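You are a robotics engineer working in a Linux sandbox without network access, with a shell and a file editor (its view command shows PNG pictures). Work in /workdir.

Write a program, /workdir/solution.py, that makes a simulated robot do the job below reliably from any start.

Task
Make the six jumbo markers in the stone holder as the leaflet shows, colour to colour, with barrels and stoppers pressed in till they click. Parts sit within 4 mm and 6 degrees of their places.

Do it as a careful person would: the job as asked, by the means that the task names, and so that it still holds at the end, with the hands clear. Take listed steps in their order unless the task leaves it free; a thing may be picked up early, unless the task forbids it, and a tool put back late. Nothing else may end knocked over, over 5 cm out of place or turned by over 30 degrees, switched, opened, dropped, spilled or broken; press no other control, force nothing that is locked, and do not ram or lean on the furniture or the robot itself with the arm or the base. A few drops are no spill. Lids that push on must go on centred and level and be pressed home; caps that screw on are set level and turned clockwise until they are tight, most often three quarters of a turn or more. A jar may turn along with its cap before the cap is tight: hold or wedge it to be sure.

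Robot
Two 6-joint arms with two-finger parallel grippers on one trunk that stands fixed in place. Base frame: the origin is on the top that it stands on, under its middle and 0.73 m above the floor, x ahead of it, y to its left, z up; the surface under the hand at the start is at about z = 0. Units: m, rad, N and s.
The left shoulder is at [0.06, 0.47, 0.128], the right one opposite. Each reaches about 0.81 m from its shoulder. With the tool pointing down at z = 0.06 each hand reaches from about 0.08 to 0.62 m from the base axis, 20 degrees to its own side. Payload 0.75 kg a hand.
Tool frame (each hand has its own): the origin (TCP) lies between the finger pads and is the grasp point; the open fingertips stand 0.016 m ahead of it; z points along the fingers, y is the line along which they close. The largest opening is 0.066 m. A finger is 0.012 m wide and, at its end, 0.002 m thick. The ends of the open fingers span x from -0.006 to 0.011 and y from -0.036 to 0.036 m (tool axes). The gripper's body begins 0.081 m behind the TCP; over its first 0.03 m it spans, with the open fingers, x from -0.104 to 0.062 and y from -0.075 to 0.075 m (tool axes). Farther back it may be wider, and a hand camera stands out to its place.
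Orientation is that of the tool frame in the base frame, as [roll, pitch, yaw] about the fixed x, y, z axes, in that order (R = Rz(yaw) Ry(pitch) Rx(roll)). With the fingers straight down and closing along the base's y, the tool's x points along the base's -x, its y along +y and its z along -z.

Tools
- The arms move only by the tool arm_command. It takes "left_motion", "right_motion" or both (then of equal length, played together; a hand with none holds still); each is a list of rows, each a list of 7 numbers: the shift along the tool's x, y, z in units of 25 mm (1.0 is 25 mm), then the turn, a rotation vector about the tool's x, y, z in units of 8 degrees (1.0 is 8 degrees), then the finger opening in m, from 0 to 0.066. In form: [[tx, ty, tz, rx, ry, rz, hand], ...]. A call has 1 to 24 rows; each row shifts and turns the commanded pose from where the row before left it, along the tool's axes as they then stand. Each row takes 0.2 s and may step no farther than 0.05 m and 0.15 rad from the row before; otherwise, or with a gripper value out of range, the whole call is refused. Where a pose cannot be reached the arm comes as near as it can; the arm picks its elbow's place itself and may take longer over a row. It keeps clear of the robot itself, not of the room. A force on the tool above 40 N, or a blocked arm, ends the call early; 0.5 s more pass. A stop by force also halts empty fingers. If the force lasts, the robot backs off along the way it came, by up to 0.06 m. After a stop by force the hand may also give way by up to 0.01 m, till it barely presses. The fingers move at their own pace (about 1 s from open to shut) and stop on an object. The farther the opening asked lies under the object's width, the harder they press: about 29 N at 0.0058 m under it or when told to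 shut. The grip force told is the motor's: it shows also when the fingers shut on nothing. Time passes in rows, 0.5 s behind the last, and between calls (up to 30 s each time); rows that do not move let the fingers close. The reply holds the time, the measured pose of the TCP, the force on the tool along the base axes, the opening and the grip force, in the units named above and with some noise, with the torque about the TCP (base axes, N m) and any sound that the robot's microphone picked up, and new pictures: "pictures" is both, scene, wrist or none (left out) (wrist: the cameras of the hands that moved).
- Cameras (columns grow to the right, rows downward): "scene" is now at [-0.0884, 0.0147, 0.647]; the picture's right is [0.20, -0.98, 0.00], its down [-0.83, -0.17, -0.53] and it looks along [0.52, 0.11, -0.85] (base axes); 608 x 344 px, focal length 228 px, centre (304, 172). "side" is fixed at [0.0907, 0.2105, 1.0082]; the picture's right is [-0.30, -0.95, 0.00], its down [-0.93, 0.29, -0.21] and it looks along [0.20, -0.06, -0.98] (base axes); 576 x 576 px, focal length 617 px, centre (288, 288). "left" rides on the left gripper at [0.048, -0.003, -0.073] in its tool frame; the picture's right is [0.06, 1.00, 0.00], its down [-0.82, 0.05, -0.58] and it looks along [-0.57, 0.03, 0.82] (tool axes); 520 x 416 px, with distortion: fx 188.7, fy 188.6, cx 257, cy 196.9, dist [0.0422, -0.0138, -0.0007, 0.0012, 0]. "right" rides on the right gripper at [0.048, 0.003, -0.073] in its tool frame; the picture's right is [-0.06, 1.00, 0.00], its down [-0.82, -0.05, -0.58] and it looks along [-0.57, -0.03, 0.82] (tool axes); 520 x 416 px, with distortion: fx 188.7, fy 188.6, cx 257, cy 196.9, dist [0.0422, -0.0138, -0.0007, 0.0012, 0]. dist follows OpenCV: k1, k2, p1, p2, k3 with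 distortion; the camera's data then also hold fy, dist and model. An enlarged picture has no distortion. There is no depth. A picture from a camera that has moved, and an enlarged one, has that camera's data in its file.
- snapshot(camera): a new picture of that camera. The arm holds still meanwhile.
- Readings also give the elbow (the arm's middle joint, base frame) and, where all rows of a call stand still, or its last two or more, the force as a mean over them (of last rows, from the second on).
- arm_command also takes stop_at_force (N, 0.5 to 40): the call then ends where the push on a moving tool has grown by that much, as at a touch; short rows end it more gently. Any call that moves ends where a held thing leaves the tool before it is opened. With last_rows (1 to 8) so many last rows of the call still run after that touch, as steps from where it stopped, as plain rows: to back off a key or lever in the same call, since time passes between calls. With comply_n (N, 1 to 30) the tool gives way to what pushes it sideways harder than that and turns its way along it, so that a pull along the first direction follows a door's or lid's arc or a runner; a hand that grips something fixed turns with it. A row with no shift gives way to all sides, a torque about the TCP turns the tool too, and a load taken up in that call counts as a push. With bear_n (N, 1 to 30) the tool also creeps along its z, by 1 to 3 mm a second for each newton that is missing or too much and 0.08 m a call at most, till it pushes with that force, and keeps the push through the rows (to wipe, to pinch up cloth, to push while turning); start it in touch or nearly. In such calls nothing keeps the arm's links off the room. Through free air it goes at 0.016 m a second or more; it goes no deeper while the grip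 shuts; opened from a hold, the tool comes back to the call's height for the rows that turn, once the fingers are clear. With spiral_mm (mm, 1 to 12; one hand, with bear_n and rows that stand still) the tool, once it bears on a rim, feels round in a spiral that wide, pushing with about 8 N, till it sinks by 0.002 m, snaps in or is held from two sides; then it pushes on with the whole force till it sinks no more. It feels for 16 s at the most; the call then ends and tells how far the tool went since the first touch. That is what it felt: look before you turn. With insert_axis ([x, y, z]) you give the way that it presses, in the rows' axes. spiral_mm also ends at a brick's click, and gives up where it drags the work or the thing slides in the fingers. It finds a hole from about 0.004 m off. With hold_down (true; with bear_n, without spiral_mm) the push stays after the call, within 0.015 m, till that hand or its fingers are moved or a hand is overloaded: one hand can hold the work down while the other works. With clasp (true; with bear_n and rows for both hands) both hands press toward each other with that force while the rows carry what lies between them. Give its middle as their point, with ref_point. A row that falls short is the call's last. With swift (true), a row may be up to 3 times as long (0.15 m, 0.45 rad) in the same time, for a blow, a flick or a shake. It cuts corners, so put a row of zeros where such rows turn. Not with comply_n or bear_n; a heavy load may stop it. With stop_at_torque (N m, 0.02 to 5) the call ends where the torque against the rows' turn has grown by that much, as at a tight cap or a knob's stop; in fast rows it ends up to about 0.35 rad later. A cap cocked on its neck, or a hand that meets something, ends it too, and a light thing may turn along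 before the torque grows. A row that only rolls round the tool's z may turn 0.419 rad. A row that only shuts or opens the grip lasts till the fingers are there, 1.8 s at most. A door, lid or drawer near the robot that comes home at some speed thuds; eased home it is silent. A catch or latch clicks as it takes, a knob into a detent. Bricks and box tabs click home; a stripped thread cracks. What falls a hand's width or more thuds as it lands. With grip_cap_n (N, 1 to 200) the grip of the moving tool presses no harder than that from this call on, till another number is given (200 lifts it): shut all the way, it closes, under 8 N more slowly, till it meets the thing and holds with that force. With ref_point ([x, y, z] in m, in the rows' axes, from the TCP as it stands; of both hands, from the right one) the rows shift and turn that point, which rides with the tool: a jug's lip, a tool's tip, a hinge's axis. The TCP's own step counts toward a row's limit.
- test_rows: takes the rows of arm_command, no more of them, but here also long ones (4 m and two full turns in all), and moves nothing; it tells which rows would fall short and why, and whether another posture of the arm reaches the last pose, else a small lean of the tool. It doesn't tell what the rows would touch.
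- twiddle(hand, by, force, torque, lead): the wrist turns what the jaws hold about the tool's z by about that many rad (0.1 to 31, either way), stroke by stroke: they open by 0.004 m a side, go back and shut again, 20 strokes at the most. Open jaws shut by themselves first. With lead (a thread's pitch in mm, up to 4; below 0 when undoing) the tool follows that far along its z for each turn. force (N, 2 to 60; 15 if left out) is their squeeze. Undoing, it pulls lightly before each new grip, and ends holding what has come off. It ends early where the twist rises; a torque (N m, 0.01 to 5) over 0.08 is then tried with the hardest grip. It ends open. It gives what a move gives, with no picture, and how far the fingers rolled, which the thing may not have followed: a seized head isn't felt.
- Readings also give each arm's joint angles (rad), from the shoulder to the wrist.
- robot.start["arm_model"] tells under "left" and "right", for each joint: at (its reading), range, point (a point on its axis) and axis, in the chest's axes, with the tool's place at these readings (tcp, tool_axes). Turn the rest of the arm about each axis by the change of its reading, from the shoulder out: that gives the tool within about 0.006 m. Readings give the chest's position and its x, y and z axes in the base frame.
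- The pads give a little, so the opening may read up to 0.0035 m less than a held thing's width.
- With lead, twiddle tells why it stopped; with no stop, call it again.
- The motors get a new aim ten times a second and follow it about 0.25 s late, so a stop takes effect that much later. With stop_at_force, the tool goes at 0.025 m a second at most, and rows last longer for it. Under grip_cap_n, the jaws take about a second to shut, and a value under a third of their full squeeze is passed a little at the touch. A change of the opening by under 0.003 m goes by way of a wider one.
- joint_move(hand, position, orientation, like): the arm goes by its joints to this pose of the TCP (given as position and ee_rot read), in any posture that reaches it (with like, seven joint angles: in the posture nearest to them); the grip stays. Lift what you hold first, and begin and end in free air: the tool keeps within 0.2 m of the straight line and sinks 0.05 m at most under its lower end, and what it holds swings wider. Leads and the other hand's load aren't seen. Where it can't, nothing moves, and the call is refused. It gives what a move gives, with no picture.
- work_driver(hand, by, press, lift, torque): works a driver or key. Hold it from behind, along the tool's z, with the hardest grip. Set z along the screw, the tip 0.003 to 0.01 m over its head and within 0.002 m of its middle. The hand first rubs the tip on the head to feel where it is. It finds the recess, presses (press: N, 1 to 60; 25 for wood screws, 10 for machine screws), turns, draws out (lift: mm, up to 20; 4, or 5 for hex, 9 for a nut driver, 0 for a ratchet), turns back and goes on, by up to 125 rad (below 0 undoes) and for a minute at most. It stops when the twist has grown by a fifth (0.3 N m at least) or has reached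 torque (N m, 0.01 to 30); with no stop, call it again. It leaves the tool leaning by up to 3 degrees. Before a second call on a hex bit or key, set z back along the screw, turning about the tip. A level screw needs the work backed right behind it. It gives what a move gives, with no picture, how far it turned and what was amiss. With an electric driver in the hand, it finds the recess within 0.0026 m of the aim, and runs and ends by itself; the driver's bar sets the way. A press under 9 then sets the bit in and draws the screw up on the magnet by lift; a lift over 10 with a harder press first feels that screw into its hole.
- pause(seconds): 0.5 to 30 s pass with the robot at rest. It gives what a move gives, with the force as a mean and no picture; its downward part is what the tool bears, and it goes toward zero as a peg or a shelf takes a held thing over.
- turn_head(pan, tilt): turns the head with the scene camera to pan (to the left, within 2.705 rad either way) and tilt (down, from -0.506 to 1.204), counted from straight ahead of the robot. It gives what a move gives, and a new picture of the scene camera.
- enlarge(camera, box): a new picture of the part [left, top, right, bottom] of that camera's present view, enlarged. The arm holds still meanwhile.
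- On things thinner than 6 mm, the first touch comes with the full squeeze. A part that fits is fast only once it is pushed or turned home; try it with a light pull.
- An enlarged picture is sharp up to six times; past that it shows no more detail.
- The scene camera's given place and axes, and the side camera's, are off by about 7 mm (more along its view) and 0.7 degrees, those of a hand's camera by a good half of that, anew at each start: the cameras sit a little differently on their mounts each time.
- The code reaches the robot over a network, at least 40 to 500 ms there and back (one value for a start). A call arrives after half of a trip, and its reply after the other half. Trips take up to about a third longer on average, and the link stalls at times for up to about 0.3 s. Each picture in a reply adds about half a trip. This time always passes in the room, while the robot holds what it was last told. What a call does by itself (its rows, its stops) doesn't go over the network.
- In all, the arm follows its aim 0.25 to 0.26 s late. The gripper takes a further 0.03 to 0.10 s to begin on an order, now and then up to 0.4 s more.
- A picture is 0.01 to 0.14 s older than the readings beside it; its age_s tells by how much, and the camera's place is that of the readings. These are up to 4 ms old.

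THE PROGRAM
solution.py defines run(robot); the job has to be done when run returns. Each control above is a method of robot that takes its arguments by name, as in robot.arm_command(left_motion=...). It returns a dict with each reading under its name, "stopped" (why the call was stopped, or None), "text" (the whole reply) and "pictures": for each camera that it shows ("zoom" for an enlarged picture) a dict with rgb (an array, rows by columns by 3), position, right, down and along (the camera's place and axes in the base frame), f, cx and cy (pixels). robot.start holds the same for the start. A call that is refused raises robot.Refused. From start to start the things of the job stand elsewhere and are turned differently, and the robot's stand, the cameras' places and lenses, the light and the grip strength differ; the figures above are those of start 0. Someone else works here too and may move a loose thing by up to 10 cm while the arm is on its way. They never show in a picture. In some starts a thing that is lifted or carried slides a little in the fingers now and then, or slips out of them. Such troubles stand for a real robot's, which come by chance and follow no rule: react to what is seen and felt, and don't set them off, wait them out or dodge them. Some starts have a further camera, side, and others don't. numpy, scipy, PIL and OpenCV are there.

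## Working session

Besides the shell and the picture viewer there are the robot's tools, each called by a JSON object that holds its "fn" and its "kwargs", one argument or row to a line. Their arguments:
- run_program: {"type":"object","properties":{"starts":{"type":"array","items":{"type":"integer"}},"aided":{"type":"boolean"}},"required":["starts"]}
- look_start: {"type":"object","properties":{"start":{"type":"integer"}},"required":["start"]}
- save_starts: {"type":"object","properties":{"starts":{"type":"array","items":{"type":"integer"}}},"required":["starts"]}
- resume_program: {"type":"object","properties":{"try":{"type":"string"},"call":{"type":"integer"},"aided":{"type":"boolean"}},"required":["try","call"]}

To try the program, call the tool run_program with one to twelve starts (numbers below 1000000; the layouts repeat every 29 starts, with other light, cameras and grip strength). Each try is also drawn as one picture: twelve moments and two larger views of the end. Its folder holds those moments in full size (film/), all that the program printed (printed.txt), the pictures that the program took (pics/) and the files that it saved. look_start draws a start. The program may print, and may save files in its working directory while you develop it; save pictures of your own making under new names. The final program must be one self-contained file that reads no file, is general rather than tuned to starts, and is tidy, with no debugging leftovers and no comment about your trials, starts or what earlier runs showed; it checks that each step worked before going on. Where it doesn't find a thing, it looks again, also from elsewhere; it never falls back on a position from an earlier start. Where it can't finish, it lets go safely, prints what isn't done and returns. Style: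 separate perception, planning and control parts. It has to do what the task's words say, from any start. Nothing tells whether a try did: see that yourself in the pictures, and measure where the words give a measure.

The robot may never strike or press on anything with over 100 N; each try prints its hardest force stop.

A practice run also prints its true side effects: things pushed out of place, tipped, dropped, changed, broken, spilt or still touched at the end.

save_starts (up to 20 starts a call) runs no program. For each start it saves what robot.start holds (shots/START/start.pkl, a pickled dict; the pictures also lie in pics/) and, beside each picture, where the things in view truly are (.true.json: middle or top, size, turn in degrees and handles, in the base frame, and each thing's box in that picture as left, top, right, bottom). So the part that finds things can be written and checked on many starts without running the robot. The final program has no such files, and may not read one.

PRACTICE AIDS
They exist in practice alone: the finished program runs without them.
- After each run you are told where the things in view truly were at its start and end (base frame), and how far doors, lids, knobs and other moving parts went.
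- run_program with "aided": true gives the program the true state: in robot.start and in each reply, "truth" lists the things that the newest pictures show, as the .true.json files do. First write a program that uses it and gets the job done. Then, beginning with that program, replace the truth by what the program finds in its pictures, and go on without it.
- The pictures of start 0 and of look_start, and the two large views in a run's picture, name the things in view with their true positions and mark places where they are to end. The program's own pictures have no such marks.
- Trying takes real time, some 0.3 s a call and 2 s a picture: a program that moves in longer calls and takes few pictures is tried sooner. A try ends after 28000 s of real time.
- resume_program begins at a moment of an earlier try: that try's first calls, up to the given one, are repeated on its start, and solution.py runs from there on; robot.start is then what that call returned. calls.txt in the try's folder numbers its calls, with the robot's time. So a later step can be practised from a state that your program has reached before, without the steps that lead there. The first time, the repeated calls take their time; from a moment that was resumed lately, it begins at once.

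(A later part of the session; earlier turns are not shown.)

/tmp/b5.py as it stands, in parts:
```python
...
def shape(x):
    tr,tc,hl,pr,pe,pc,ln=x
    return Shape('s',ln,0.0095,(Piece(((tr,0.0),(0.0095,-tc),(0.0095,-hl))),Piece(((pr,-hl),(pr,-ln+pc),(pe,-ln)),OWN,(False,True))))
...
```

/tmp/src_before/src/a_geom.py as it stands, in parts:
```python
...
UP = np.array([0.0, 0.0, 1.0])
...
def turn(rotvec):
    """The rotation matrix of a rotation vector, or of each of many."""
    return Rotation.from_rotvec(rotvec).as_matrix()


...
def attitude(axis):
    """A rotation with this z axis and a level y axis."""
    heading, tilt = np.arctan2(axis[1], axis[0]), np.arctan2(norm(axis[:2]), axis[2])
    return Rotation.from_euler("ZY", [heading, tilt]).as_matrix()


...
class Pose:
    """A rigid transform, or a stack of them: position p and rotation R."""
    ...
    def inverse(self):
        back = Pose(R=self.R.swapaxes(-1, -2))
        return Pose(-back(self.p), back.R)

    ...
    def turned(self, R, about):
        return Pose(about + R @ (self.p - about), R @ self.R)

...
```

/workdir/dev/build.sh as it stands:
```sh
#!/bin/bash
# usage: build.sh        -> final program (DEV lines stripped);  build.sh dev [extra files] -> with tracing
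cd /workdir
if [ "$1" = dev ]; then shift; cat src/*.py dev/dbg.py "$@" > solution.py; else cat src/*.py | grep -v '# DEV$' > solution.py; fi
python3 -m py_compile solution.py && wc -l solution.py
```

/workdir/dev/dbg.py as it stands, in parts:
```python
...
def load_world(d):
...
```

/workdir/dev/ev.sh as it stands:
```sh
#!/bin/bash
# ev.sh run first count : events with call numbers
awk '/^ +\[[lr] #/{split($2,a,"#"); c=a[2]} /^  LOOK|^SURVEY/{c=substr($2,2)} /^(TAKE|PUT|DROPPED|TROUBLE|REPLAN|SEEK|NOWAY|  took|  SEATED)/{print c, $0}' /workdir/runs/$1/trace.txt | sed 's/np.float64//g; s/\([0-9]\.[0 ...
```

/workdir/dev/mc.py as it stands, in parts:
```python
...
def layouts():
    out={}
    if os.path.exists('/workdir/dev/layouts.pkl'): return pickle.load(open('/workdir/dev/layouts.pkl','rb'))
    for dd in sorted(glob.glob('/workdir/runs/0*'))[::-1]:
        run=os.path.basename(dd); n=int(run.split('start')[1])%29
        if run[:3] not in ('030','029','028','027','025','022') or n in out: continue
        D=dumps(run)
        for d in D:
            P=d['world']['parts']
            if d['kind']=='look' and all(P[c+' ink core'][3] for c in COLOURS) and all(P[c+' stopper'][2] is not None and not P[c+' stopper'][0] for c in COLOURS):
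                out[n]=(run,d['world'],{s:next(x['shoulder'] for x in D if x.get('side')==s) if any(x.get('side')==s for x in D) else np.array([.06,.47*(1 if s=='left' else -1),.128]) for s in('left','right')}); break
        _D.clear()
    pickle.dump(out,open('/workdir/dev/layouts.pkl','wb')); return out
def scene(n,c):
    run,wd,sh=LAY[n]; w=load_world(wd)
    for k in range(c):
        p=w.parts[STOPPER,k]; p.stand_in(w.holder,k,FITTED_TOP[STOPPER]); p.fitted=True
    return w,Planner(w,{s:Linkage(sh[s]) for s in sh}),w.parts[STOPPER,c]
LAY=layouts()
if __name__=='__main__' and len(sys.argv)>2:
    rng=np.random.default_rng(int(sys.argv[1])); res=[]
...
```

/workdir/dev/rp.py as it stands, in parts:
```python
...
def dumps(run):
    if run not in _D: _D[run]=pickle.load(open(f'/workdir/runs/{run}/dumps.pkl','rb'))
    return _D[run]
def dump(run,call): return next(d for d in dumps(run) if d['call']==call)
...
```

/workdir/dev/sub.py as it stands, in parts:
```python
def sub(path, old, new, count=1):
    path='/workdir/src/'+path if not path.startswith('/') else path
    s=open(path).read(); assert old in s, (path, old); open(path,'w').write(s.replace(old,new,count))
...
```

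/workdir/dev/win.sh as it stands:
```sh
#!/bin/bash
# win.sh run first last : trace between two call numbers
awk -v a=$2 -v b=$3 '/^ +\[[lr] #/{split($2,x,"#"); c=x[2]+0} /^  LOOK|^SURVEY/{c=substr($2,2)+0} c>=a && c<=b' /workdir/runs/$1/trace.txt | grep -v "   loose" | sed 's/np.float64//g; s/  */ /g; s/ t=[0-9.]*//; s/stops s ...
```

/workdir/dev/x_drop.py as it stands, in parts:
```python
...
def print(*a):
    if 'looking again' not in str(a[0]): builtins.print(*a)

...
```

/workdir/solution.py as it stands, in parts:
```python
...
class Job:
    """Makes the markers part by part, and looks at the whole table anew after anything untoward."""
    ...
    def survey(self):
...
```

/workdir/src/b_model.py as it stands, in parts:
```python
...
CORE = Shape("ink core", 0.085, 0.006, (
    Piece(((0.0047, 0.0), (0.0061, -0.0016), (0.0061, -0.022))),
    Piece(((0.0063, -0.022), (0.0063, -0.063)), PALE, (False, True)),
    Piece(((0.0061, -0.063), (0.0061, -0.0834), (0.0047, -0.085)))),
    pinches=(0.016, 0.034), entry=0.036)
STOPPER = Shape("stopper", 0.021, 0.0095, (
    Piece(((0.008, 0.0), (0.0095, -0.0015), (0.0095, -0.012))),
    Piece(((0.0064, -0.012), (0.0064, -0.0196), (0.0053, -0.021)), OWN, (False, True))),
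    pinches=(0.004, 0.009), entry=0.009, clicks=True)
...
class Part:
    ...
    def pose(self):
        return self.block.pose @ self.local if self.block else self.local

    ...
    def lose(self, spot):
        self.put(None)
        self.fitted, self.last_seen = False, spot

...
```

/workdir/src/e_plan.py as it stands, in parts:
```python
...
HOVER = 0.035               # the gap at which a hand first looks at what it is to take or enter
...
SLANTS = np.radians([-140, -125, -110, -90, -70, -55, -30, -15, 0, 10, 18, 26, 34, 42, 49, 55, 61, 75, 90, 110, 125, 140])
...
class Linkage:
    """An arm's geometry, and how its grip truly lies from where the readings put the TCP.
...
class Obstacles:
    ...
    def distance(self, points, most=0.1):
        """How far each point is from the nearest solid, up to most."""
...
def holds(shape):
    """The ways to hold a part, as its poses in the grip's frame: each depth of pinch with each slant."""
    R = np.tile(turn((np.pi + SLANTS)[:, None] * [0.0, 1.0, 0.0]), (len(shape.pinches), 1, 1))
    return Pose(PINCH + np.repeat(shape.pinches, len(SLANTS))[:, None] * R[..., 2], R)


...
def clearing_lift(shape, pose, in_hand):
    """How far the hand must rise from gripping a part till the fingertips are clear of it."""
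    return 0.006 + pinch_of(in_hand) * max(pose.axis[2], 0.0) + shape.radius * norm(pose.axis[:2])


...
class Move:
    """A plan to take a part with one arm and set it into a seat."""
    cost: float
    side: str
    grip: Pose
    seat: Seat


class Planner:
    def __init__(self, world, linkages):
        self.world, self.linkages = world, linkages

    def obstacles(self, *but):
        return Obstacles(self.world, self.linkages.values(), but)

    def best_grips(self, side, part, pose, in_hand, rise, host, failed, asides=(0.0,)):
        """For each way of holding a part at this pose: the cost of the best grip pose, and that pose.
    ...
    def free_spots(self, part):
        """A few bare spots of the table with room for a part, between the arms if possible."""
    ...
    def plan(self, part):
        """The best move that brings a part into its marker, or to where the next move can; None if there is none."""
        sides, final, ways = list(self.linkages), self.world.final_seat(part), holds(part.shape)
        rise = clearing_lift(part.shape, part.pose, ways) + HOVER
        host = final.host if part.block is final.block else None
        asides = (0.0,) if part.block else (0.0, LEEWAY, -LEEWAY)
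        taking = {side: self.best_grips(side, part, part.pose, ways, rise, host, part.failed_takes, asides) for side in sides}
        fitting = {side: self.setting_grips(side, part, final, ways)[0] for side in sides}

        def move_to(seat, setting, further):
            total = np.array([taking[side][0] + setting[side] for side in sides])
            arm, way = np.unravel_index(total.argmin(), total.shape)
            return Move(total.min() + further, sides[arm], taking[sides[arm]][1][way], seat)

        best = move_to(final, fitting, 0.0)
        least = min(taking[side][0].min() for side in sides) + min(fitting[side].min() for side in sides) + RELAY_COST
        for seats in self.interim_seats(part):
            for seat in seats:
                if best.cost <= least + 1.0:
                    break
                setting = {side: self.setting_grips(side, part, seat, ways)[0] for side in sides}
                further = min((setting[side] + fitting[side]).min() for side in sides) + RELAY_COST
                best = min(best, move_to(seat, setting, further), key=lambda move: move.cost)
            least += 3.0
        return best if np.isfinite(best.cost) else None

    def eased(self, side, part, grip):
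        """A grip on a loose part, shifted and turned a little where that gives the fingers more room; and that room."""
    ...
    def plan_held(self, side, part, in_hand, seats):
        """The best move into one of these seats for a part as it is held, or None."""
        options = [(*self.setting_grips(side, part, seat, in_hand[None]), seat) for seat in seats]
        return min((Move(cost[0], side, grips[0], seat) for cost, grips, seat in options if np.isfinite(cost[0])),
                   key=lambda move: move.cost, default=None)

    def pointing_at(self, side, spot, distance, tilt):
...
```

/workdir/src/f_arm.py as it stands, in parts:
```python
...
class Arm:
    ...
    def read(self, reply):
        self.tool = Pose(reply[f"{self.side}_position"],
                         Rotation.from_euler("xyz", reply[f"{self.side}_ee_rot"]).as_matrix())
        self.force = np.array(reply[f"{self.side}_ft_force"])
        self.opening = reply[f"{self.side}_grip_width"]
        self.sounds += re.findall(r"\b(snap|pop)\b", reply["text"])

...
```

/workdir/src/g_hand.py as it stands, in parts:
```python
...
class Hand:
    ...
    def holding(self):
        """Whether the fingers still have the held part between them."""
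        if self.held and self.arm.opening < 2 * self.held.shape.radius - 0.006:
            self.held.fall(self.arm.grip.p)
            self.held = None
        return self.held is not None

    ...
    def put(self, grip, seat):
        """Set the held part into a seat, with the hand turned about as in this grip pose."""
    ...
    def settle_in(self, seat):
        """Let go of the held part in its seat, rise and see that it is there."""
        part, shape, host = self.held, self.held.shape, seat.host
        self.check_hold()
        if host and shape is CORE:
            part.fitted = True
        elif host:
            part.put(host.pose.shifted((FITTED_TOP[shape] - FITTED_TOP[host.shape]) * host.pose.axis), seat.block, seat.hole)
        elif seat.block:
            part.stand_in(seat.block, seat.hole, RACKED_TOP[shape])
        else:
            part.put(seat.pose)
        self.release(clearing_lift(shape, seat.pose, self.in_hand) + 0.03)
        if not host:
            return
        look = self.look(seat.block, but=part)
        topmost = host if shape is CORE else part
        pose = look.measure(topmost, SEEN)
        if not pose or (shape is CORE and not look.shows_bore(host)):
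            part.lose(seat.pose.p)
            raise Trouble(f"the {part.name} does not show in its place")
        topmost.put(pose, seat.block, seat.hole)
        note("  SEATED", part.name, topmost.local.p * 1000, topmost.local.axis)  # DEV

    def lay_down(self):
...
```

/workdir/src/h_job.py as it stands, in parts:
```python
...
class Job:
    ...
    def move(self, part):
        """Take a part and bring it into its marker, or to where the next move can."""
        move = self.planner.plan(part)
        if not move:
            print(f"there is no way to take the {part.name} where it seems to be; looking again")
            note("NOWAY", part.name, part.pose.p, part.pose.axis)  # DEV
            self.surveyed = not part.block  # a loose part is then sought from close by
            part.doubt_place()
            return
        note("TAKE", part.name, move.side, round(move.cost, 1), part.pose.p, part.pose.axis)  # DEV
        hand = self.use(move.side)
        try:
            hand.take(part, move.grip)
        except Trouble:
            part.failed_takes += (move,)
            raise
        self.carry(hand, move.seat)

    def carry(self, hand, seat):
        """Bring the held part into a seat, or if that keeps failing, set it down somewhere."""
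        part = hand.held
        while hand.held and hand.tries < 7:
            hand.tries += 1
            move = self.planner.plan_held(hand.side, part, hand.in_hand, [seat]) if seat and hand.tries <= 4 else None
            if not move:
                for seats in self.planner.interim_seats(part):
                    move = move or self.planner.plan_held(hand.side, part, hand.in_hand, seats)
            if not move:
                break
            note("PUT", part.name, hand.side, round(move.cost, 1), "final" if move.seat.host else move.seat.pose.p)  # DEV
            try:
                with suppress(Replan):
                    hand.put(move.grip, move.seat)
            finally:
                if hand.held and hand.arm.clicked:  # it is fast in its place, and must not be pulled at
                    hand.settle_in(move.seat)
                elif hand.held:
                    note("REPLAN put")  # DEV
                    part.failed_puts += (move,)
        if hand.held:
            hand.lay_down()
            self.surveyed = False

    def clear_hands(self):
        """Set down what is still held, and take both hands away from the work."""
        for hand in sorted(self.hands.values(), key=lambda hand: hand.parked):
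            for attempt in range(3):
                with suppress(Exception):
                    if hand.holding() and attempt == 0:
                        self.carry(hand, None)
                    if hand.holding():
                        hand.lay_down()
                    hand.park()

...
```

```bash
cd /workdir; dev/ev.sh 030_start3021 300 12; dev/win.sh 030_start3021 340 385 190 | grep -v "held\|locate\|offset\|found"
```

```text
306 SEATED purple barrel [104.7 -0.06 140.66] [-0.01 0.01 1. ]
313 TAKE red ink core right 2.6 [ 0.35 -0.16 0.09] [0. 0. 1.]
330 took red ink core [-22.94 0.58 -13.91] 45.29 [-0.71 0. -0.7 ]
334 PUT red ink core right 2.3 final
357 TROUBLE the right arm stopped: out of reach 
364 TAKE orange ink core right 2.0 [ 0.4 -0.16 0.09] [0. 0. 1.]
381 took orange ink core [-23.39 -0.67 -14.93] 42.46 [-0.68 0.01 -0.74]
385 PUT orange ink core right 1.5 final
410 SEATED orange ink core [-61.6 -0.8 140.93] [ 0.01 -0.01 1. ]
410 TAKE yellow ink core left 0.1 [ 0.35 -0.06 0.09] [0. 0. 1.]
430 took yellow ink core [-10.58 -0.24 -3.17] 34.89 [-0.57 0. -0.82]
435 PUT yellow ink core left 0.0 final
 LOOK #340 right span 0.006
 measure red barrel 88 1.0 [ 0.26 -0.44 0.01] [-0.01 -0.01 1. ]
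 [r #341 n=1 p=[102.2 209.8 222.2] e=[-1.02 -0.17 -2.3 ] a=0.9 f=[ -1.6 -13.6 -4.3] w=11.1] 
 [r #342 n=1 p=[102.4 211. 205.6] e=[ -1.97 1.51 -12.8 ] a=1.6 f=[ 0.8 12.2 3. ] w=11.1] 
 lowered 0 [ 1.22 -0.72 5.55]
 LOOK #343 right span 0.006
 measure red barrel 91 0.99 [ 0.07 0.26 -0.01] [-0. -0.01 1. ]
 lowered 0 [ 0.92 -0.99 -0.41]
 depth -1.9 push -0.2 tip [-0.93 0.97 1.91] top [-1.08 2.35 1.92]
 [r #344 n=1 p=[102.4 211.1 205.3] e=[ -2.44 2.07 -10.1 ] a=1.1 f=[ 0.7 13.8 6.2] w=11.1] 
 depth -1.6 push 3.0 tip [-1.03 1.61 1.62] top [-1.04 2.24 1.63]
 [r #345 n=1 p=[102.5 210.5 205.3] e=[-3.23 2.77 -7.18] a=0.7 f=[ 1.6 14. 4.9] w=11.1] 
 depth -1.6 push 1.7 tip [-0.94 1.07 1.63] top [-0.94 1.61 1.63]
 [r #346 n=1 p=[102.5 209.4 205.3] e=[-3.71 2.18 -4.18] a=0.6 f=[-0.2 12.9 7.4] w=11.1] 
 depth -1.6 push 4.2 tip [-0.89 0.23 1.63] top [-0.96 0.41 1.64]
 [r #347 n=1 p=[103.5 208. 204.5] e=[-3.48 0.83 -2.09] a=0.7 f=[-0.3 -9.8 -4.3] w=11.1] 
 depth -0.8 push -7.5 tip [ 0.26 -1.76 0.82] top [-0.01 -0.75 0.82]
 [r #348 n=1 p=[105.2 207.7 204.3] e=[-1.66 -0.38 0.71] a=0.7 f=[-1.1 -1.1 1.8] w=11.1] 
 depth -0.6 push -1.4 tip [ 2.08 -2.17 0.62] top [ 1.65 -1.01 0.62]
 [r #349 n=1 p=[105. 208.9 202.8] e=[-0.84 -0.3 2.2 ] a=0.7 f=[ 0. -2.9 1.1] w=11.1] 
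 depth 0.9 push -2.1 tip [ 1.85 -0.79 -0.88] top [ 1.46 0.12 -0.87]
 [r #350 n=1 p=[104.7 209.2 198.7] e=[-0.23 -0.43 1.1 ] a=0.7 f=[0.3 0.4 3.3] w=11.1] 
 depth 5.0 push 0.1 tip [ 1.56 -0.55 -4.98] top [ 1.15 0.44 -4.98]
 [r #351 n=1 p=[104.3 209.9 192.3] e=[ 0.07 -0.01 -0.3 ] a=0.7 f=[0.4 2.6 3.7] w=11.1] 
 depth 11.4 push 0.5 tip [ 1.18 0.03 -11.38] top [ 0.75 1.19 -11.38]
 [r #352 n=1 p=[104.1 210.4 185.7] e=[ 0.32 0.62 -1.9 ] a=0.9 f=[0.2 3.8 2.5] w=11.1] 
 depth 18.0 push -0.7 tip [ 1.02 0.29 -17.99] top [ 0.53 1.78 -17.99]
 [r #353 n=1 p=[104.4 210.1 175.4] e=[ 0.92 0.72 -7.2 ] a=1.0 f=[0.1 8. 2.3] w=11.1] 
 depth 28.3 push -0.9 tip [ 1.24 -0.34 -28.3 ] top [ 0.87 1.61 -28.3 ]
 [r #354 n=1 p=[104.4 210. 168.5] e=[ 1.34 0.77 -9.1 ] a=1.3 f=[0.2 5.9 0.1] w=11.1] 
 depth 35.2 push -3.1 tip [ 1.25 -0.75 -35.2 ] top [ 0.87 1.63 -35.2 ]
 [r #355 n=1 p=[104.2 210.4 168.3] e=[ 0.72 1.02 -7.4 ] a=1.1 f=[0.1 7.5 3. ] w=11.1] 
 [r #356 n=1 p=[103.6 210.1 164.2] e=[ 0.12 0.72 -11.5 ] a=1.1 f=[ 0.2 10.2 1.8] w=27.1] 
 [r #357 n=2 p=[104.1 208.7 237.9] e=[ 0.62 -0.68 -9.51] a=0.9 f=[ 0. -4.4 -0.8] w=27.1] right hand out of reach, approached as far as the arm can: row 2 (row 2: the arm is stretched; short 
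TROUBLE the right arm stopped: out of reach 
 [r #358 n=2 p=[102.2 180.6 249.8] e=[ 0.67 4.1 -18.73] a=1.6 f=[ 1.2 12.7 3.2] w=27.1] 
 [r #359 n=24 p=[ 331.6 -463.2 267.3] e=[ 1.69 1.28 -0.85] a=0.8 f=[3.3 1.7 1.2] w=27.1] 
SURVEY #364
 block holder [0.18 0.12 0. ] 550 0.92 12
 block core rack [ 0.32 -0.11 0. ] 361 0.96 5
 block barrel rack [0.34 0.38 0. ] 111 0.99 0
TAKE orange ink core right 2.0 [ 0.4 -0.16 0.09] [0. 0. 1.]
 [r #365 n=18 p=[ 390. -164.3 263.5] e=[-0.59 -4.36 -4.16] a=0.9 f=[-4.3 -3. -3.6] w=27.1] 
 [r #366 n=4 p=[ 389.2 -162.4 150.7] e=[-1.39 -2.46 1.94] a=0.5 f=[0. 0.2 2.9] w=27.1] 
 LOOK #367 right span 0.016
 measure orange ink core 99 0.95 [-0.25 0.5 -0.11] [-0. -0. 1.]
 [r #368 n=1 p=[ 390.1 -158.7 148.3] e=[-2.93 -3.64 -2.39] a=0.9 f=[-3.3 -1.5 -0.3] w=27.1] 
 [r #369 n=1 p=[ 391.3 -157.3 132. ] e=[-1.73 -2.24 1.39] a=0.3 f=[ 0.4 -0.2 2.7] w=27.1] 
 LOOK #370 right span 0.006
 measure orange ink core 119 0.94 [ 0.05 0.67 -0.18] [-0. 0.01 1. ]
 [r #371 n=1 p=[ 393.1 -155.1 116.5] e=[-1.02 -2.07 1.52] a=0.3 f=[1.1 0.1 3.3] w=27.1] 
 [r #372 n=1 p=[ 392.3 -155.5 109.3] e=[-1.53 -2.49 1.44] a=0.3 f=[ 1.3 -0.1 2.7] w=27.1] 
 [r #373 n=1 p=[ 393.1 -154.5 106. ] e=[-0.84 -1.7 1.3 ] a=0.4 f=[ 2.4 -0.7 2.4] w=27.1] 
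 [r #374 n=1 p=[ 392.6 -154.7 103.6] e=[-1.06 -1.62 0.9 ] a=0.4 f=[ 0.5 -0.6 2.6] w=27.1] 
 lowered 0 [-0.07 -0.37 -0.04]
 LOOK #375 right span 0.006
 measure orange ink core 129 0.96 [ 0.06 0.16 -0. ] [-0. 0.01 1. ]
 [r #376 n=1 p=[ 391.9 -154.2 84.6] e=[-1.38 -1.13 1.9 ] a=0.3 f=[0.7 0. 2.1] w=27.1] 
 [r #377 n=1 p=[ 391.1 -154.4 72. ] e=[-2.14 -1.09 2.04] a=0.3 f=[ 0.4 -0.2 1.9] w=27.1] 
 [r #378 n=1 p=[ 391.6 -154.1 65.7] e=[-2. -0.65 1.54] a=0.4 f=[ 0.5 -1.1 2.1] w=27.1] 
 [r #379 n=1 p=[ 390.8 -154.2 63.6] e=[-2.92 -0.45 1.79] a=0.4 f=[0.8 0.5 2.6] w=27.1] 
 [r #380 n=1 p=[ 390.8 -154.1 60.7] e=[-3.88 0.1 0.89] a=0.6 f=[-0.8 -0.4 2.4] w=27.1] 
 lowered 0 [ 1.1 -0.58 0.75]
 [r #381 n=1 p=[ 390.9 -154.1 59.8] e=[-3.78 0.1 -0.01] a=0.6 f=[-2.8 -1.5 1.9] w=10.3] 
 took orange ink core [-23.39 -0.67 -14.93] 42.46966952299693 [-0.68 0.01 -0.74]
 [r #382 n=1 p=[ 391.4 -154. 63.3] e=[ -5.45 -1.87 -10.51] a=1.6 f=[-1.2 1. -3.3] w=10.3] 
 [r #383 n=1 p=[ 391.8 -154.6 73.3] e=[ -4.7 -2.4 -12.51] a=1.8 f=[ 2.2 1.6 -4.3] w=10.3] 
 [r #384 n=1 p=[ 391.6 -154.5 84.9] e=[ -4.27 -2.65 -12.91] a=1.9 f=[ 1.5 -0.2 -3.9] w=10.3] 
 [r #385 n=1 p=[ 391.5 -155.4 96.5] e=[ -3.88 -3.83 -13.31] a=1.8 f=[ 0.7 1. -4. ] w=10.3] 
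PUT orange ink core right 1.5 final
```

```bash
cd /workdir; export OMP_NUM_THREADS=1 OPENBLAS_NUM_THREADS=1; cat > /tmp/ed.py <<'EOF'
exec(open('dev/sub.py').read())
sub('e_plan.py','''        return best if np.isfinite(best.cost) else None
''','''        return best if np.isfinite(best.cost) else self.plan_by_ends(part)

    def plan_by_ends(self, part):
        """A move without a seat that fetches a lying stopper out of a tight spot by its two ends, or None."""
        if part.shape is not STOPPER or part.upright:
            return None
        across, ways = part.pose.turned(turn(np.pi / 2 * UP), part.pose(STOPPER.tip / 2)), holds(STOPPER)[len(SLANTS):]
        rise = clearing_lift(STOPPER, across, ways) + HOVER
        return cheapest(Move(cost, side, grip) for side in self.linkages
                        for cost, grip in zip(*self.best_grips(side, part, across, ways, rise, None, part.failed_takes)))
''')
sub('e_plan.py','''    grip: Pose
    seat: Seat

''','''    grip: Pose
    seat: Seat = None


def cheapest(moves):
    return min((move for move in moves if np.isfinite(move.cost)), key=lambda move: move.cost, default=None)

''')
sub('e_plan.py','''        return min((Move(cost[0], side, grips[0], seat) for cost, grips, seat in options if np.isfinite(cost[0])),
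                   key=lambda move: move.cost, default=None)
''','''        return cheapest(Move(cost[0], side, grips[0], seat) for cost, grips, seat in options)
''')
sub('h_job.py','''            raise
        self.carry(hand, move.seat)
''','''            raise
        if move.seat:
            self.carry(hand, move.seat)
        else:
            self.lay_down(hand)
''')
sub('h_job.py','''        if hand.held:
            hand.lay_down()
            self.surveyed = False

''','''        self.lay_down(hand)

    def lay_down(self, hand):
        if hand.holding():
            hand.lay_down()
            self.surveyed = False

''')
sub('h_job.py','''                    if hand.holding():
                        hand.lay_down()
''','''                    self.lay_down(hand)
''')
sub('g_hand.py','''        if host and shape is CORE:
            part.fitted = True
''','''        if host and shape is CORE:
            part.lose(seat.pose.p)  # it drops out of sight
''')
sub('g_hand.py','''        topmost.put(pose, seat.block, seat.hole)
''','''        topmost.put(pose, seat.block, seat.hole)
        part.fitted = not shape.clicks
''')
EOF
python3 /tmp/ed.py; cat > /tmp/a.py <<'EOF'
exec(open('/workdir/dev/mc.py').read().replace("__name__=='__main__'","False"))
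r=pickle.load(open('/tmp/mc0.pkl','rb'))+pickle.load(open('/tmp/mc1.pkl','rb'))
for n,c,ly,p,R,cost in r:
    if np.isinf(cost):
        w,pl,part=scene(n,c); part.put(Pose(p,R)); m=pl.plan(part); print(n,c,m and (m.cost,m.side,m.grip.axis,m.seat), pl.obstacles(part).distance(part.pose(STOPPER.tip/2)[None])*1000)
run='030_start3001'
d=dump(run,773); w=load_world(d['world'])
L={s:Linkage(next(x['shoulder'] for x in dumps(run) if x.get('side')==s)) for s in('left','right')}
pl=Planner(w,L); part=w.named['blue stopper']; part.put(Pose((.5096,-.1125,.0093),attitude(np.array([.85,-.53,0]))))
m=pl.plan(part); print(m.cost,m.side,m.grip.R,m.seat,(m.grip.inverse()@part.pose).p*1000); print(pl.eased(m.side,part,m.grip)[1]); print(pl.free_spots(part))
EOF
python3 /tmp/a.py; cat src/d1_survey.py
```

```text
24 1 (np.float64(1.3509371101844865), 'left', array([-0.01,  0.  , -1.  ]), None) [18.51]
26 4 (np.float64(0.21565171675202688), 'right', array([-0.25, -0.01, -0.97]), None) [18.4]
9 5 (np.float64(0.7291358970630761), 'right', array([ 0.26,  0.  , -0.96]), None) [20.22]
0.9011814586100511 right [[-0.43 -0.85  0.3 ]
 [-0.7   0.53  0.49]
 [-0.57  0.   -0.82]] None [  1.23 -10.5   11.14]
0.00508193320473767
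[array([0.3 , 0.01, 0.  ]), array([ 0.15, -0.01,  0.  ]), array([0.15, 0.06, 0.  ]), array([0.37, 0.01, 0.  ]), array([ 0.13, -0.08,  0.  ]), array([0.37, 0.09, 0.  ]), array([0.08, 0.11, 0.  ]), array([0.42, 0.16, 0.  ])]
# ======================================================================================
# Perception: finding things anywhere in a picture
# ======================================================================================

WORK_AREA = np.array([(0.0, 0.35, 0.0), (0.0, -0.35, 0.0), (0.56, -0.42, 0.0), (0.56, 0.4, 0.0),
                      (0.45, 0.56, 0.14), (0.12, 0.56, 0.14)])
CELL = 0.0035
SIZE_TELLS = 0.2  # up to this distance, a part's size in the picture tells how far off it is
TABLE = np.stack(np.meshgrid(np.arange(-0.02, 0.66, CELL), np.arange(-0.55, 0.62, CELL), 0.0, indexing="ij"), -1)[:, :, 0]
HOLE = Shape("hole", 0.0, 0.0074, (Piece(((0.0074, 0.0), (0.0074, -0.0001)), DARK),))


def sharpened(robot, camera, reply, area):
    """A sharp picture of an area in a camera's present view, put together from four enlargements."""
    wide = View(reply["pictures"][camera])
    corners, frame = wide.pixels(wide.stated, area), np.array([wide.width, wide.height])
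    size = frame * min(0.5, (np.ptp(corners, axis=0) / frame).max() / 2)
    origin = np.clip((corners.min(0) + corners.max(0)) / 2 - size, 0, frame - 2 * size)
    tiles = [[robot.enlarge(camera=camera, box=np.r_[origin + size * (i, j), origin + size * (i + 1, j + 1)].tolist())
              ["pictures"]["zoom"] for i in range(2)] for j in range(2)]
    return View(dict(tiles[0][0], rgb=np.vstack([np.hstack([tile["rgb"] for tile in row]) for row in tiles])))


def overviews(robot):
    """Pictures of the table, each taken when it is asked for: from the head, from the side, and to the left and right."""
    yield sharpened(robot, "scene", robot.turn_head(pan=0.1, tilt=1.0), WORK_AREA)
    if "side" in robot.start["pictures"]:
        yield sharpened(robot, "side", robot.snapshot(camera="side"), WORK_AREA)
    for pan in (0.6, -0.5):
        yield sharpened(robot, "scene", robot.turn_head(pan=pan, tilt=1.0), WORK_AREA @ turn(pan * UP).T)


def end_marks(shape, fit):
    """The merit of what tells a part's ends apart: a barrel's nib, or the light end of a stopper's plug."""
    pale, dark = ((fit.matched & (fit.outline.kinds == kind)).sum() for kind in (PALE, DARK))
    return {BARREL: min(0.01 * pale, 0.1), CORE: 0.0, STOPPER: np.clip(0.06 * (dark - 5), 0.0, 0.4)}[shape]


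class Survey:
    """Brings the world up to date with one picture, taken from a known camera pose."""

    def __init__(self, world, view, camera):
        self.world, self.view, self.camera = world, view, camera

    def update(self, blocks, held):
        """Find these blocks and the parts that are neither fitted nor held; return the blocks that do not show.

        What is hidden keeps its pose.
        """
        world = self.world
        parts = [part for part in world.parts.values() if not part.fitted and part not in held]
        missed = [world.holder] if world.holder in blocks and not self.find_holder() else []
        missed += [rack for shape, rack in world.racks.items() if rack in blocks and not self.find_rack(
            shape, [part for part in parts if part.shape is shape and (part.block is rack or not part.local)])]
        if world.leaflet is None:
            world.leaflet = self.find_leaflet()
        world.bare_spots = self.find_bare_spots()
        for part in parts:
            if not part.block and world.racks.get(part.shape) not in missed:
                part.put(self.find_loose(part) or part.local)
        return missed

    def likeness(self, shape, top, spots):
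        """For each paint and spot: how well a part standing there, with its top at that height, fits the picture."""
        outline = Outline(part_strokes(Part(shape, 0), Pose(), np.array([0.4, 0.0, 0.6]), 800.0))
        outline = outline[(outline.points[:, 2] > -0.05) & (outline.kinds == (DARK if shape is HOLE else 0))]
        outline = outline[::max(1, len(outline) // 16)]
        toward = unit((self.camera.p - spots) * LEVEL)
        across = np.cross(UP, toward)
        score = 0.0
        for sign in (1, -1):
            for x, y, z in outline.points - sign * 0.0025 * outline.outward:
                pixels = self.view.pixels(self.camera, spots * LEVEL + x * toward + y * across + (top + z) * UP)
                score += sign * self.view.lookup(self.view.paints, pixels, slice(None)) * self.view.inside(pixels)
        return score / len(outline)

    # ---------------------------------------------------------------- holder and racks

    def search_block(self, block, maps):
        """The three poses in which a block's holes collect the most from these maps, one over the table for each hole."""
        best, yaws = np.full(TABLE.shape[:2], -np.inf), np.zeros(TABLE.shape[:2])
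        for yaw in np.radians(np.arange(0, 360, 2.5)):
            steps = np.rint(block.holes @ turn(yaw * UP)[:2, :2].T / CELL).astype(int)
            total = sum(np.roll(layer, -step, (0, 1)) for layer, step in zip(maps, steps))
            yaws, best = np.where(total > best, yaw, yaws), np.maximum(total, best)
        if block.pose:
            best[norm(TABLE - block.pose.p, axis=-1) > 0.16] = -np.inf
        for other in self.world.blocks():
            if other is not block and other.size[1] > block.size[1]:  # a small rack's holes also match a large one's
                best[other.covers(TABLE)] = -np.inf
        poses = []
        for _ in range(3):
            cell = np.unravel_index(best.argmax(), best.shape)
            poses.append(on_table(*TABLE[cell][:2], yaws[cell]))
            best[norm(TABLE - TABLE[cell], axis=-1) < 0.015] = -np.inf
        return poses

    def fit_block(self, block, pose):
        """Set a block down near this pose where its outline fits best; return the share of it that fits."""
        block.pose = pose
        things = self.world.with_parts(block)
        middle = pose.p + UP * np.mean([block.size[2]] + [part.local.p[2] for part in things[1:]])
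        fit = fit_camera(self.view, self.camera, lambda camera: world_outline(self.view, camera, self.world, things),
                         (0.01, 0.01, 0.01, 0.01, 0.01, 0.05), (6, 4, 3, 2), middle)
        moved = self.camera @ fit.camera.inverse()
        block.pose = on_table(*at_height(self.camera.p, moved(middle), middle[2])[:2], (moved @ pose).yaw)
        note("  block", block.name, block.pose.p, fit.count(), round(fit.share(), 2), len(things) - 1)  # DEV
        return fit.share() if fit.count() > 40 else 0.0

    def find_holder(self):
        holder, before = self.world.holder, self.world.holder.pose
        if before and self.fit_block(holder, before) > 0.65:
            return True
        maps = self.likeness(CAP, FITTED_TOP[CAP], TABLE)[:6]
        for part in self.world.with_parts(holder)[1:]:
            if part.fitted and part.shape is not CAP:
                maps[part.colour] += self.likeness(part.shape, FITTED_TOP[part.shape], TABLE)[part.colour]
        found = self.fit_block(holder, self.search_block(holder, maps)[0]) > 0.4
        holder.pose = holder.pose if found else before
        return found

    def fill_rack(self, shape, parts, pose):
        """See which of these parts stand in which holes of their rack if it has this pose, and fit it."""
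        rack = self.world.racks[shape]
        spots = pose(np.c_[rack.holes, np.zeros(len(rack.holes))]) + lattice((0.004, 0.002), (0.004, 0.002), (0, 1))[:, None]
        likeness = self.likeness(shape, RACKED_TOP[shape], spots).max(1)[[part.colour for part in parts]]
        for part in parts:
            part.put(None)
        for row, hole in zip(*linear_sum_assignment(-likeness)):
            if likeness[row, hole] > 0.4:
                parts[row].stand_in(rack, hole, RACKED_TOP[shape])
        return self.fit_block(rack, pose)

    def find_rack(self, shape, parts):
        rack = self.world.racks[shape]
        before = rack.pose
        if before and self.fill_rack(shape, parts, before) > 0.65:
            return True
        layer = 0.7 * self.likeness(HOLE, rack.size[2], TABLE)[DARK]
        if parts:
            layer = np.maximum(layer, self.likeness(shape, RACKED_TOP[shape], TABLE)[[p.colour for p in parts]].max(0))
        pose = max(self.search_block(rack, [layer] * len(rack.holes)), key=lambda pose: self.fill_rack(shape, parts, pose))
        found = self.fill_rack(shape, parts, pose) > 0.4
        if not found:
            rack.pose = before
            for part in parts:
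                part.put(None)
        return found

    # ---------------------------------------------------------------- loose parts

    def seeds(self, part, area):
        """Spots of the table or of a block's top where the part's paint shows and nothing known explains it."""
        cells = TABLE + part.shape.radius * UP
        pixels = self.view.pixels(self.camera, cells)
        paint = self.view.lookup(self.view.paints, pixels, part.colour) * self.view.shows(self.camera, cells)
        painted = paint > 0.2
        for other in self.world.located():
            if other is not part:
                swell = 0.004 if other.colour == part.colour else 0.001
                paint[painted] *= ~hidden(cells[painted], self.camera.p, solids_of([other]), swell=swell)
        blobs = cv2.blur(paint, (3, 3)) - cv2.blur(paint, (13, 13))
        blobs[~area] = 0
        for _ in range(4):
            if blobs.max() < 0.3:
                break
            point = cells.reshape(-1, 3)[blobs.argmax()]
            blobs[norm(cells - point, axis=-1) < 0.025] = 0
            yield point * LEVEL
            for block in self.world.blocks():
                for height in {block.size[2], block.rim}:
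                    above = at_height(self.camera.p, point, point[2] + height)
                    if block.covers(above):
                        yield above - point[2] * UP

    def guesses(self, part, spot):
        """The few ways of standing or lying near a spot that suit the part's paint best."""
        shape, scored = part.shape, []
        for axis in (*level_directions(24), *{BARREL: [-UP], CORE: [UP], STOPPER: [UP, -UP]}[shape]):
            pose = resting(shape, spot, axis)
            shifts = lattice((0.01, 0.002), (0.01, 0.002), (shape.length / 2, 0.002)) @ pose.R.T
            outline = part_outline(self.view, self.camera, part, pose)
            shift, score = best_shift(self.view, self.camera, outline, shifts[abs(shifts[:, 2]) < 0.001], 0.0015)
            scored.append((score + abs(axis[2]), pose.shifted(shift)))
        return [pose for _, pose in sorted(scored, key=lambda entry: -entry[0])[:6]]

    def try_pose(self, part, pose):
        """Fit a loose part from this pose on: the fit's merit and the pose."""
        view, camera = self.view, self.camera
        height = pose(part.shape.tip / 2)[2]
        shifts = lattice((0.0028, 0.0007), (0.0028, 0.0007), (0.0, 1.0)) @ attitude(pose.p - camera.p).T
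        pose = pose.shifted(best_shift(view, camera, part_outline(view, camera, part, pose), shifts, 0.0008)[0])
        fitted, fit = fit_part(view, camera, part, pose, (0.005, 0.005, 0.005, 0.01, 0.01, 0.2), pose(part.shape.tip / 2),
                               lambda outline: visible(view, camera, self.world, outline, part))
        seen = len(fit.outline) / max(len(part_outline(view, camera, part, fitted)), 1)
        usual = np.interp(pose.axis[2], (-1, 0, 1), (-0.2, 0.0, 0.1)) * (0.4 if part.fallen else 1.0)
        middle = fitted(part.shape.tip / 2)
        note("   loose", part.name, pose.p * 1000, pose.axis, fit.count(), round(fit.share(), 2), round(seen, 2), (middle[2] - height) * 1000)  # DEV
        if norm(middle - camera.p) > SIZE_TELLS:
            fitted = fitted.shifted(at_height(camera.p, middle, height) - middle)
        merit = fit.share() * min(1.0, 0.4 + seen) + usual + end_marks(part.shape, fit) - 2 * abs(middle[2] - height)
        return merit * (fit.count() >= 12 and not self.world.within_block(fitted(part.shape.tip / 2))), fitted

    def find_loose(self, part, near=None):
        """The pose of a part that stands or lies about, or None. Unless it is sought near a spot, its doubted places count less."""
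        area = ~self.world.behind_leaflet(TABLE)
        if near is not None:
            area &= norm((TABLE - near) * LEVEL, axis=-1) < 0.13
        tries = [self.try_pose(part, pose) for spot in self.seeds(part, area) for pose in self.guesses(part, spot)]
        if near is None:
            tries = [(merit - 0.2 * sum(norm(pose(part.shape.tip / 2) - spot) < 0.025 for spot in part.not_at), pose)
                     for merit, pose in tries]
        merit, pose = max(tries, key=lambda entry: entry[0], default=(0.0, None))
        note("  found", part.name, round(merit, 2), sorted([round(float(t[0]), 2) for t in tries])[::-1][:8])  # DEV
        return pose if merit > 0.6 else None

    # ---------------------------------------------------------------- surroundings

    def find_leaflet(self):
        """The ends of the foot of the leaflet, a large white sheet that stands behind the work."""
        pixels = self.view.pixels(self.camera, TABLE)
        saturation, value = (self.view.lookup(image, pixels) for image in (self.view.saturation, self.view.value))
        shown = self.view.inside(pixels)
        white = shown & (saturation < 0.6 * np.median(saturation[shown])) & (value > 0.85 * np.median(value[shown]))
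        white &= (TABLE[..., 0] > 0.25) & (abs(TABLE[..., 1]) < 0.5)
        if self.world.holder.pose:
            white &= ~self.world.holder.covers(TABLE, 0.03)
        white = cv2.morphologyEx(white.astype(np.uint8), cv2.MORPH_CLOSE, np.ones((3, 3)))
        _, labels, stats, _ = cv2.connectedComponentsWithStats(cv2.morphologyEx(white, cv2.MORPH_OPEN, np.ones((5, 5))))
        if len(stats) < 2 or stats[1:, cv2.CC_STAT_AREA].max() * CELL ** 2 < 0.01:
            return None
        sheet = labels == 1 + stats[1:, cv2.CC_STAT_AREA].argmax()
        rim = cv2.convexHull(TABLE[sheet][:, :2].astype(np.float32))[:, 0].astype(float)
        sides = np.roll(rim, -1, 0) - rim
        foot = unit(sides[np.argmax(-sides[:, 1])])
        back = np.array([-foot[1], foot[0]])
        low = rim[rim @ back < (rim @ back).min() + 0.03] @ foot
        return np.array([np.r_[(rim @ back).min() * back + end * foot, 0.0] for end in (low.min(), low.max())])

    def find_bare_spots(self):
        """Spots in front of the robot round which the picture shows nothing but the table's own colour."""
        pixels = self.view.pixels(self.camera, TABLE)
        colour = self.view.lookup(self.view.smooth, pixels)
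        tint = colour / (colour.sum(-1, keepdims=True) + 1e-3)
        shown = self.view.inside(pixels)
        plain = shown & (norm(tint - np.median(tint[shown], axis=0), axis=-1) < 0.06)
        bare = cv2.erode(plain.astype(np.uint8), np.ones((21, 21)))
        return TABLE[::7, ::7][bare[::7, ::7] > 0]
```

```bash
cd /workdir; cat > dev/x_ends.py <<'EOF'
# dev hook: only fetch lying stoppers by their ends, twice
Planner.plan=lambda self,part: self.plan_by_ends(part)
def work(self):
    self.survey()
    for rnd in range(2):
        for c in range(6):
            part=self.world.parts[STOPPER,c]
            for k in range(3):
                if not self.surveyed: self.survey()
                if not part.local or part.upright: break
                before=part.pose
                try:
                    self.move(part); self.survey()
                    print(part.name,before.p,'->',part.local and (part.pose.p,part.pose.axis)); break
                except Replan: print('replan')
                except Trouble as e: print(e); self.surveyed=False
Job.work=work
Job.report=lambda self:None
EOF
dev/build.sh dev dev/x_ends.py
```

```text
2262 solution.py
```

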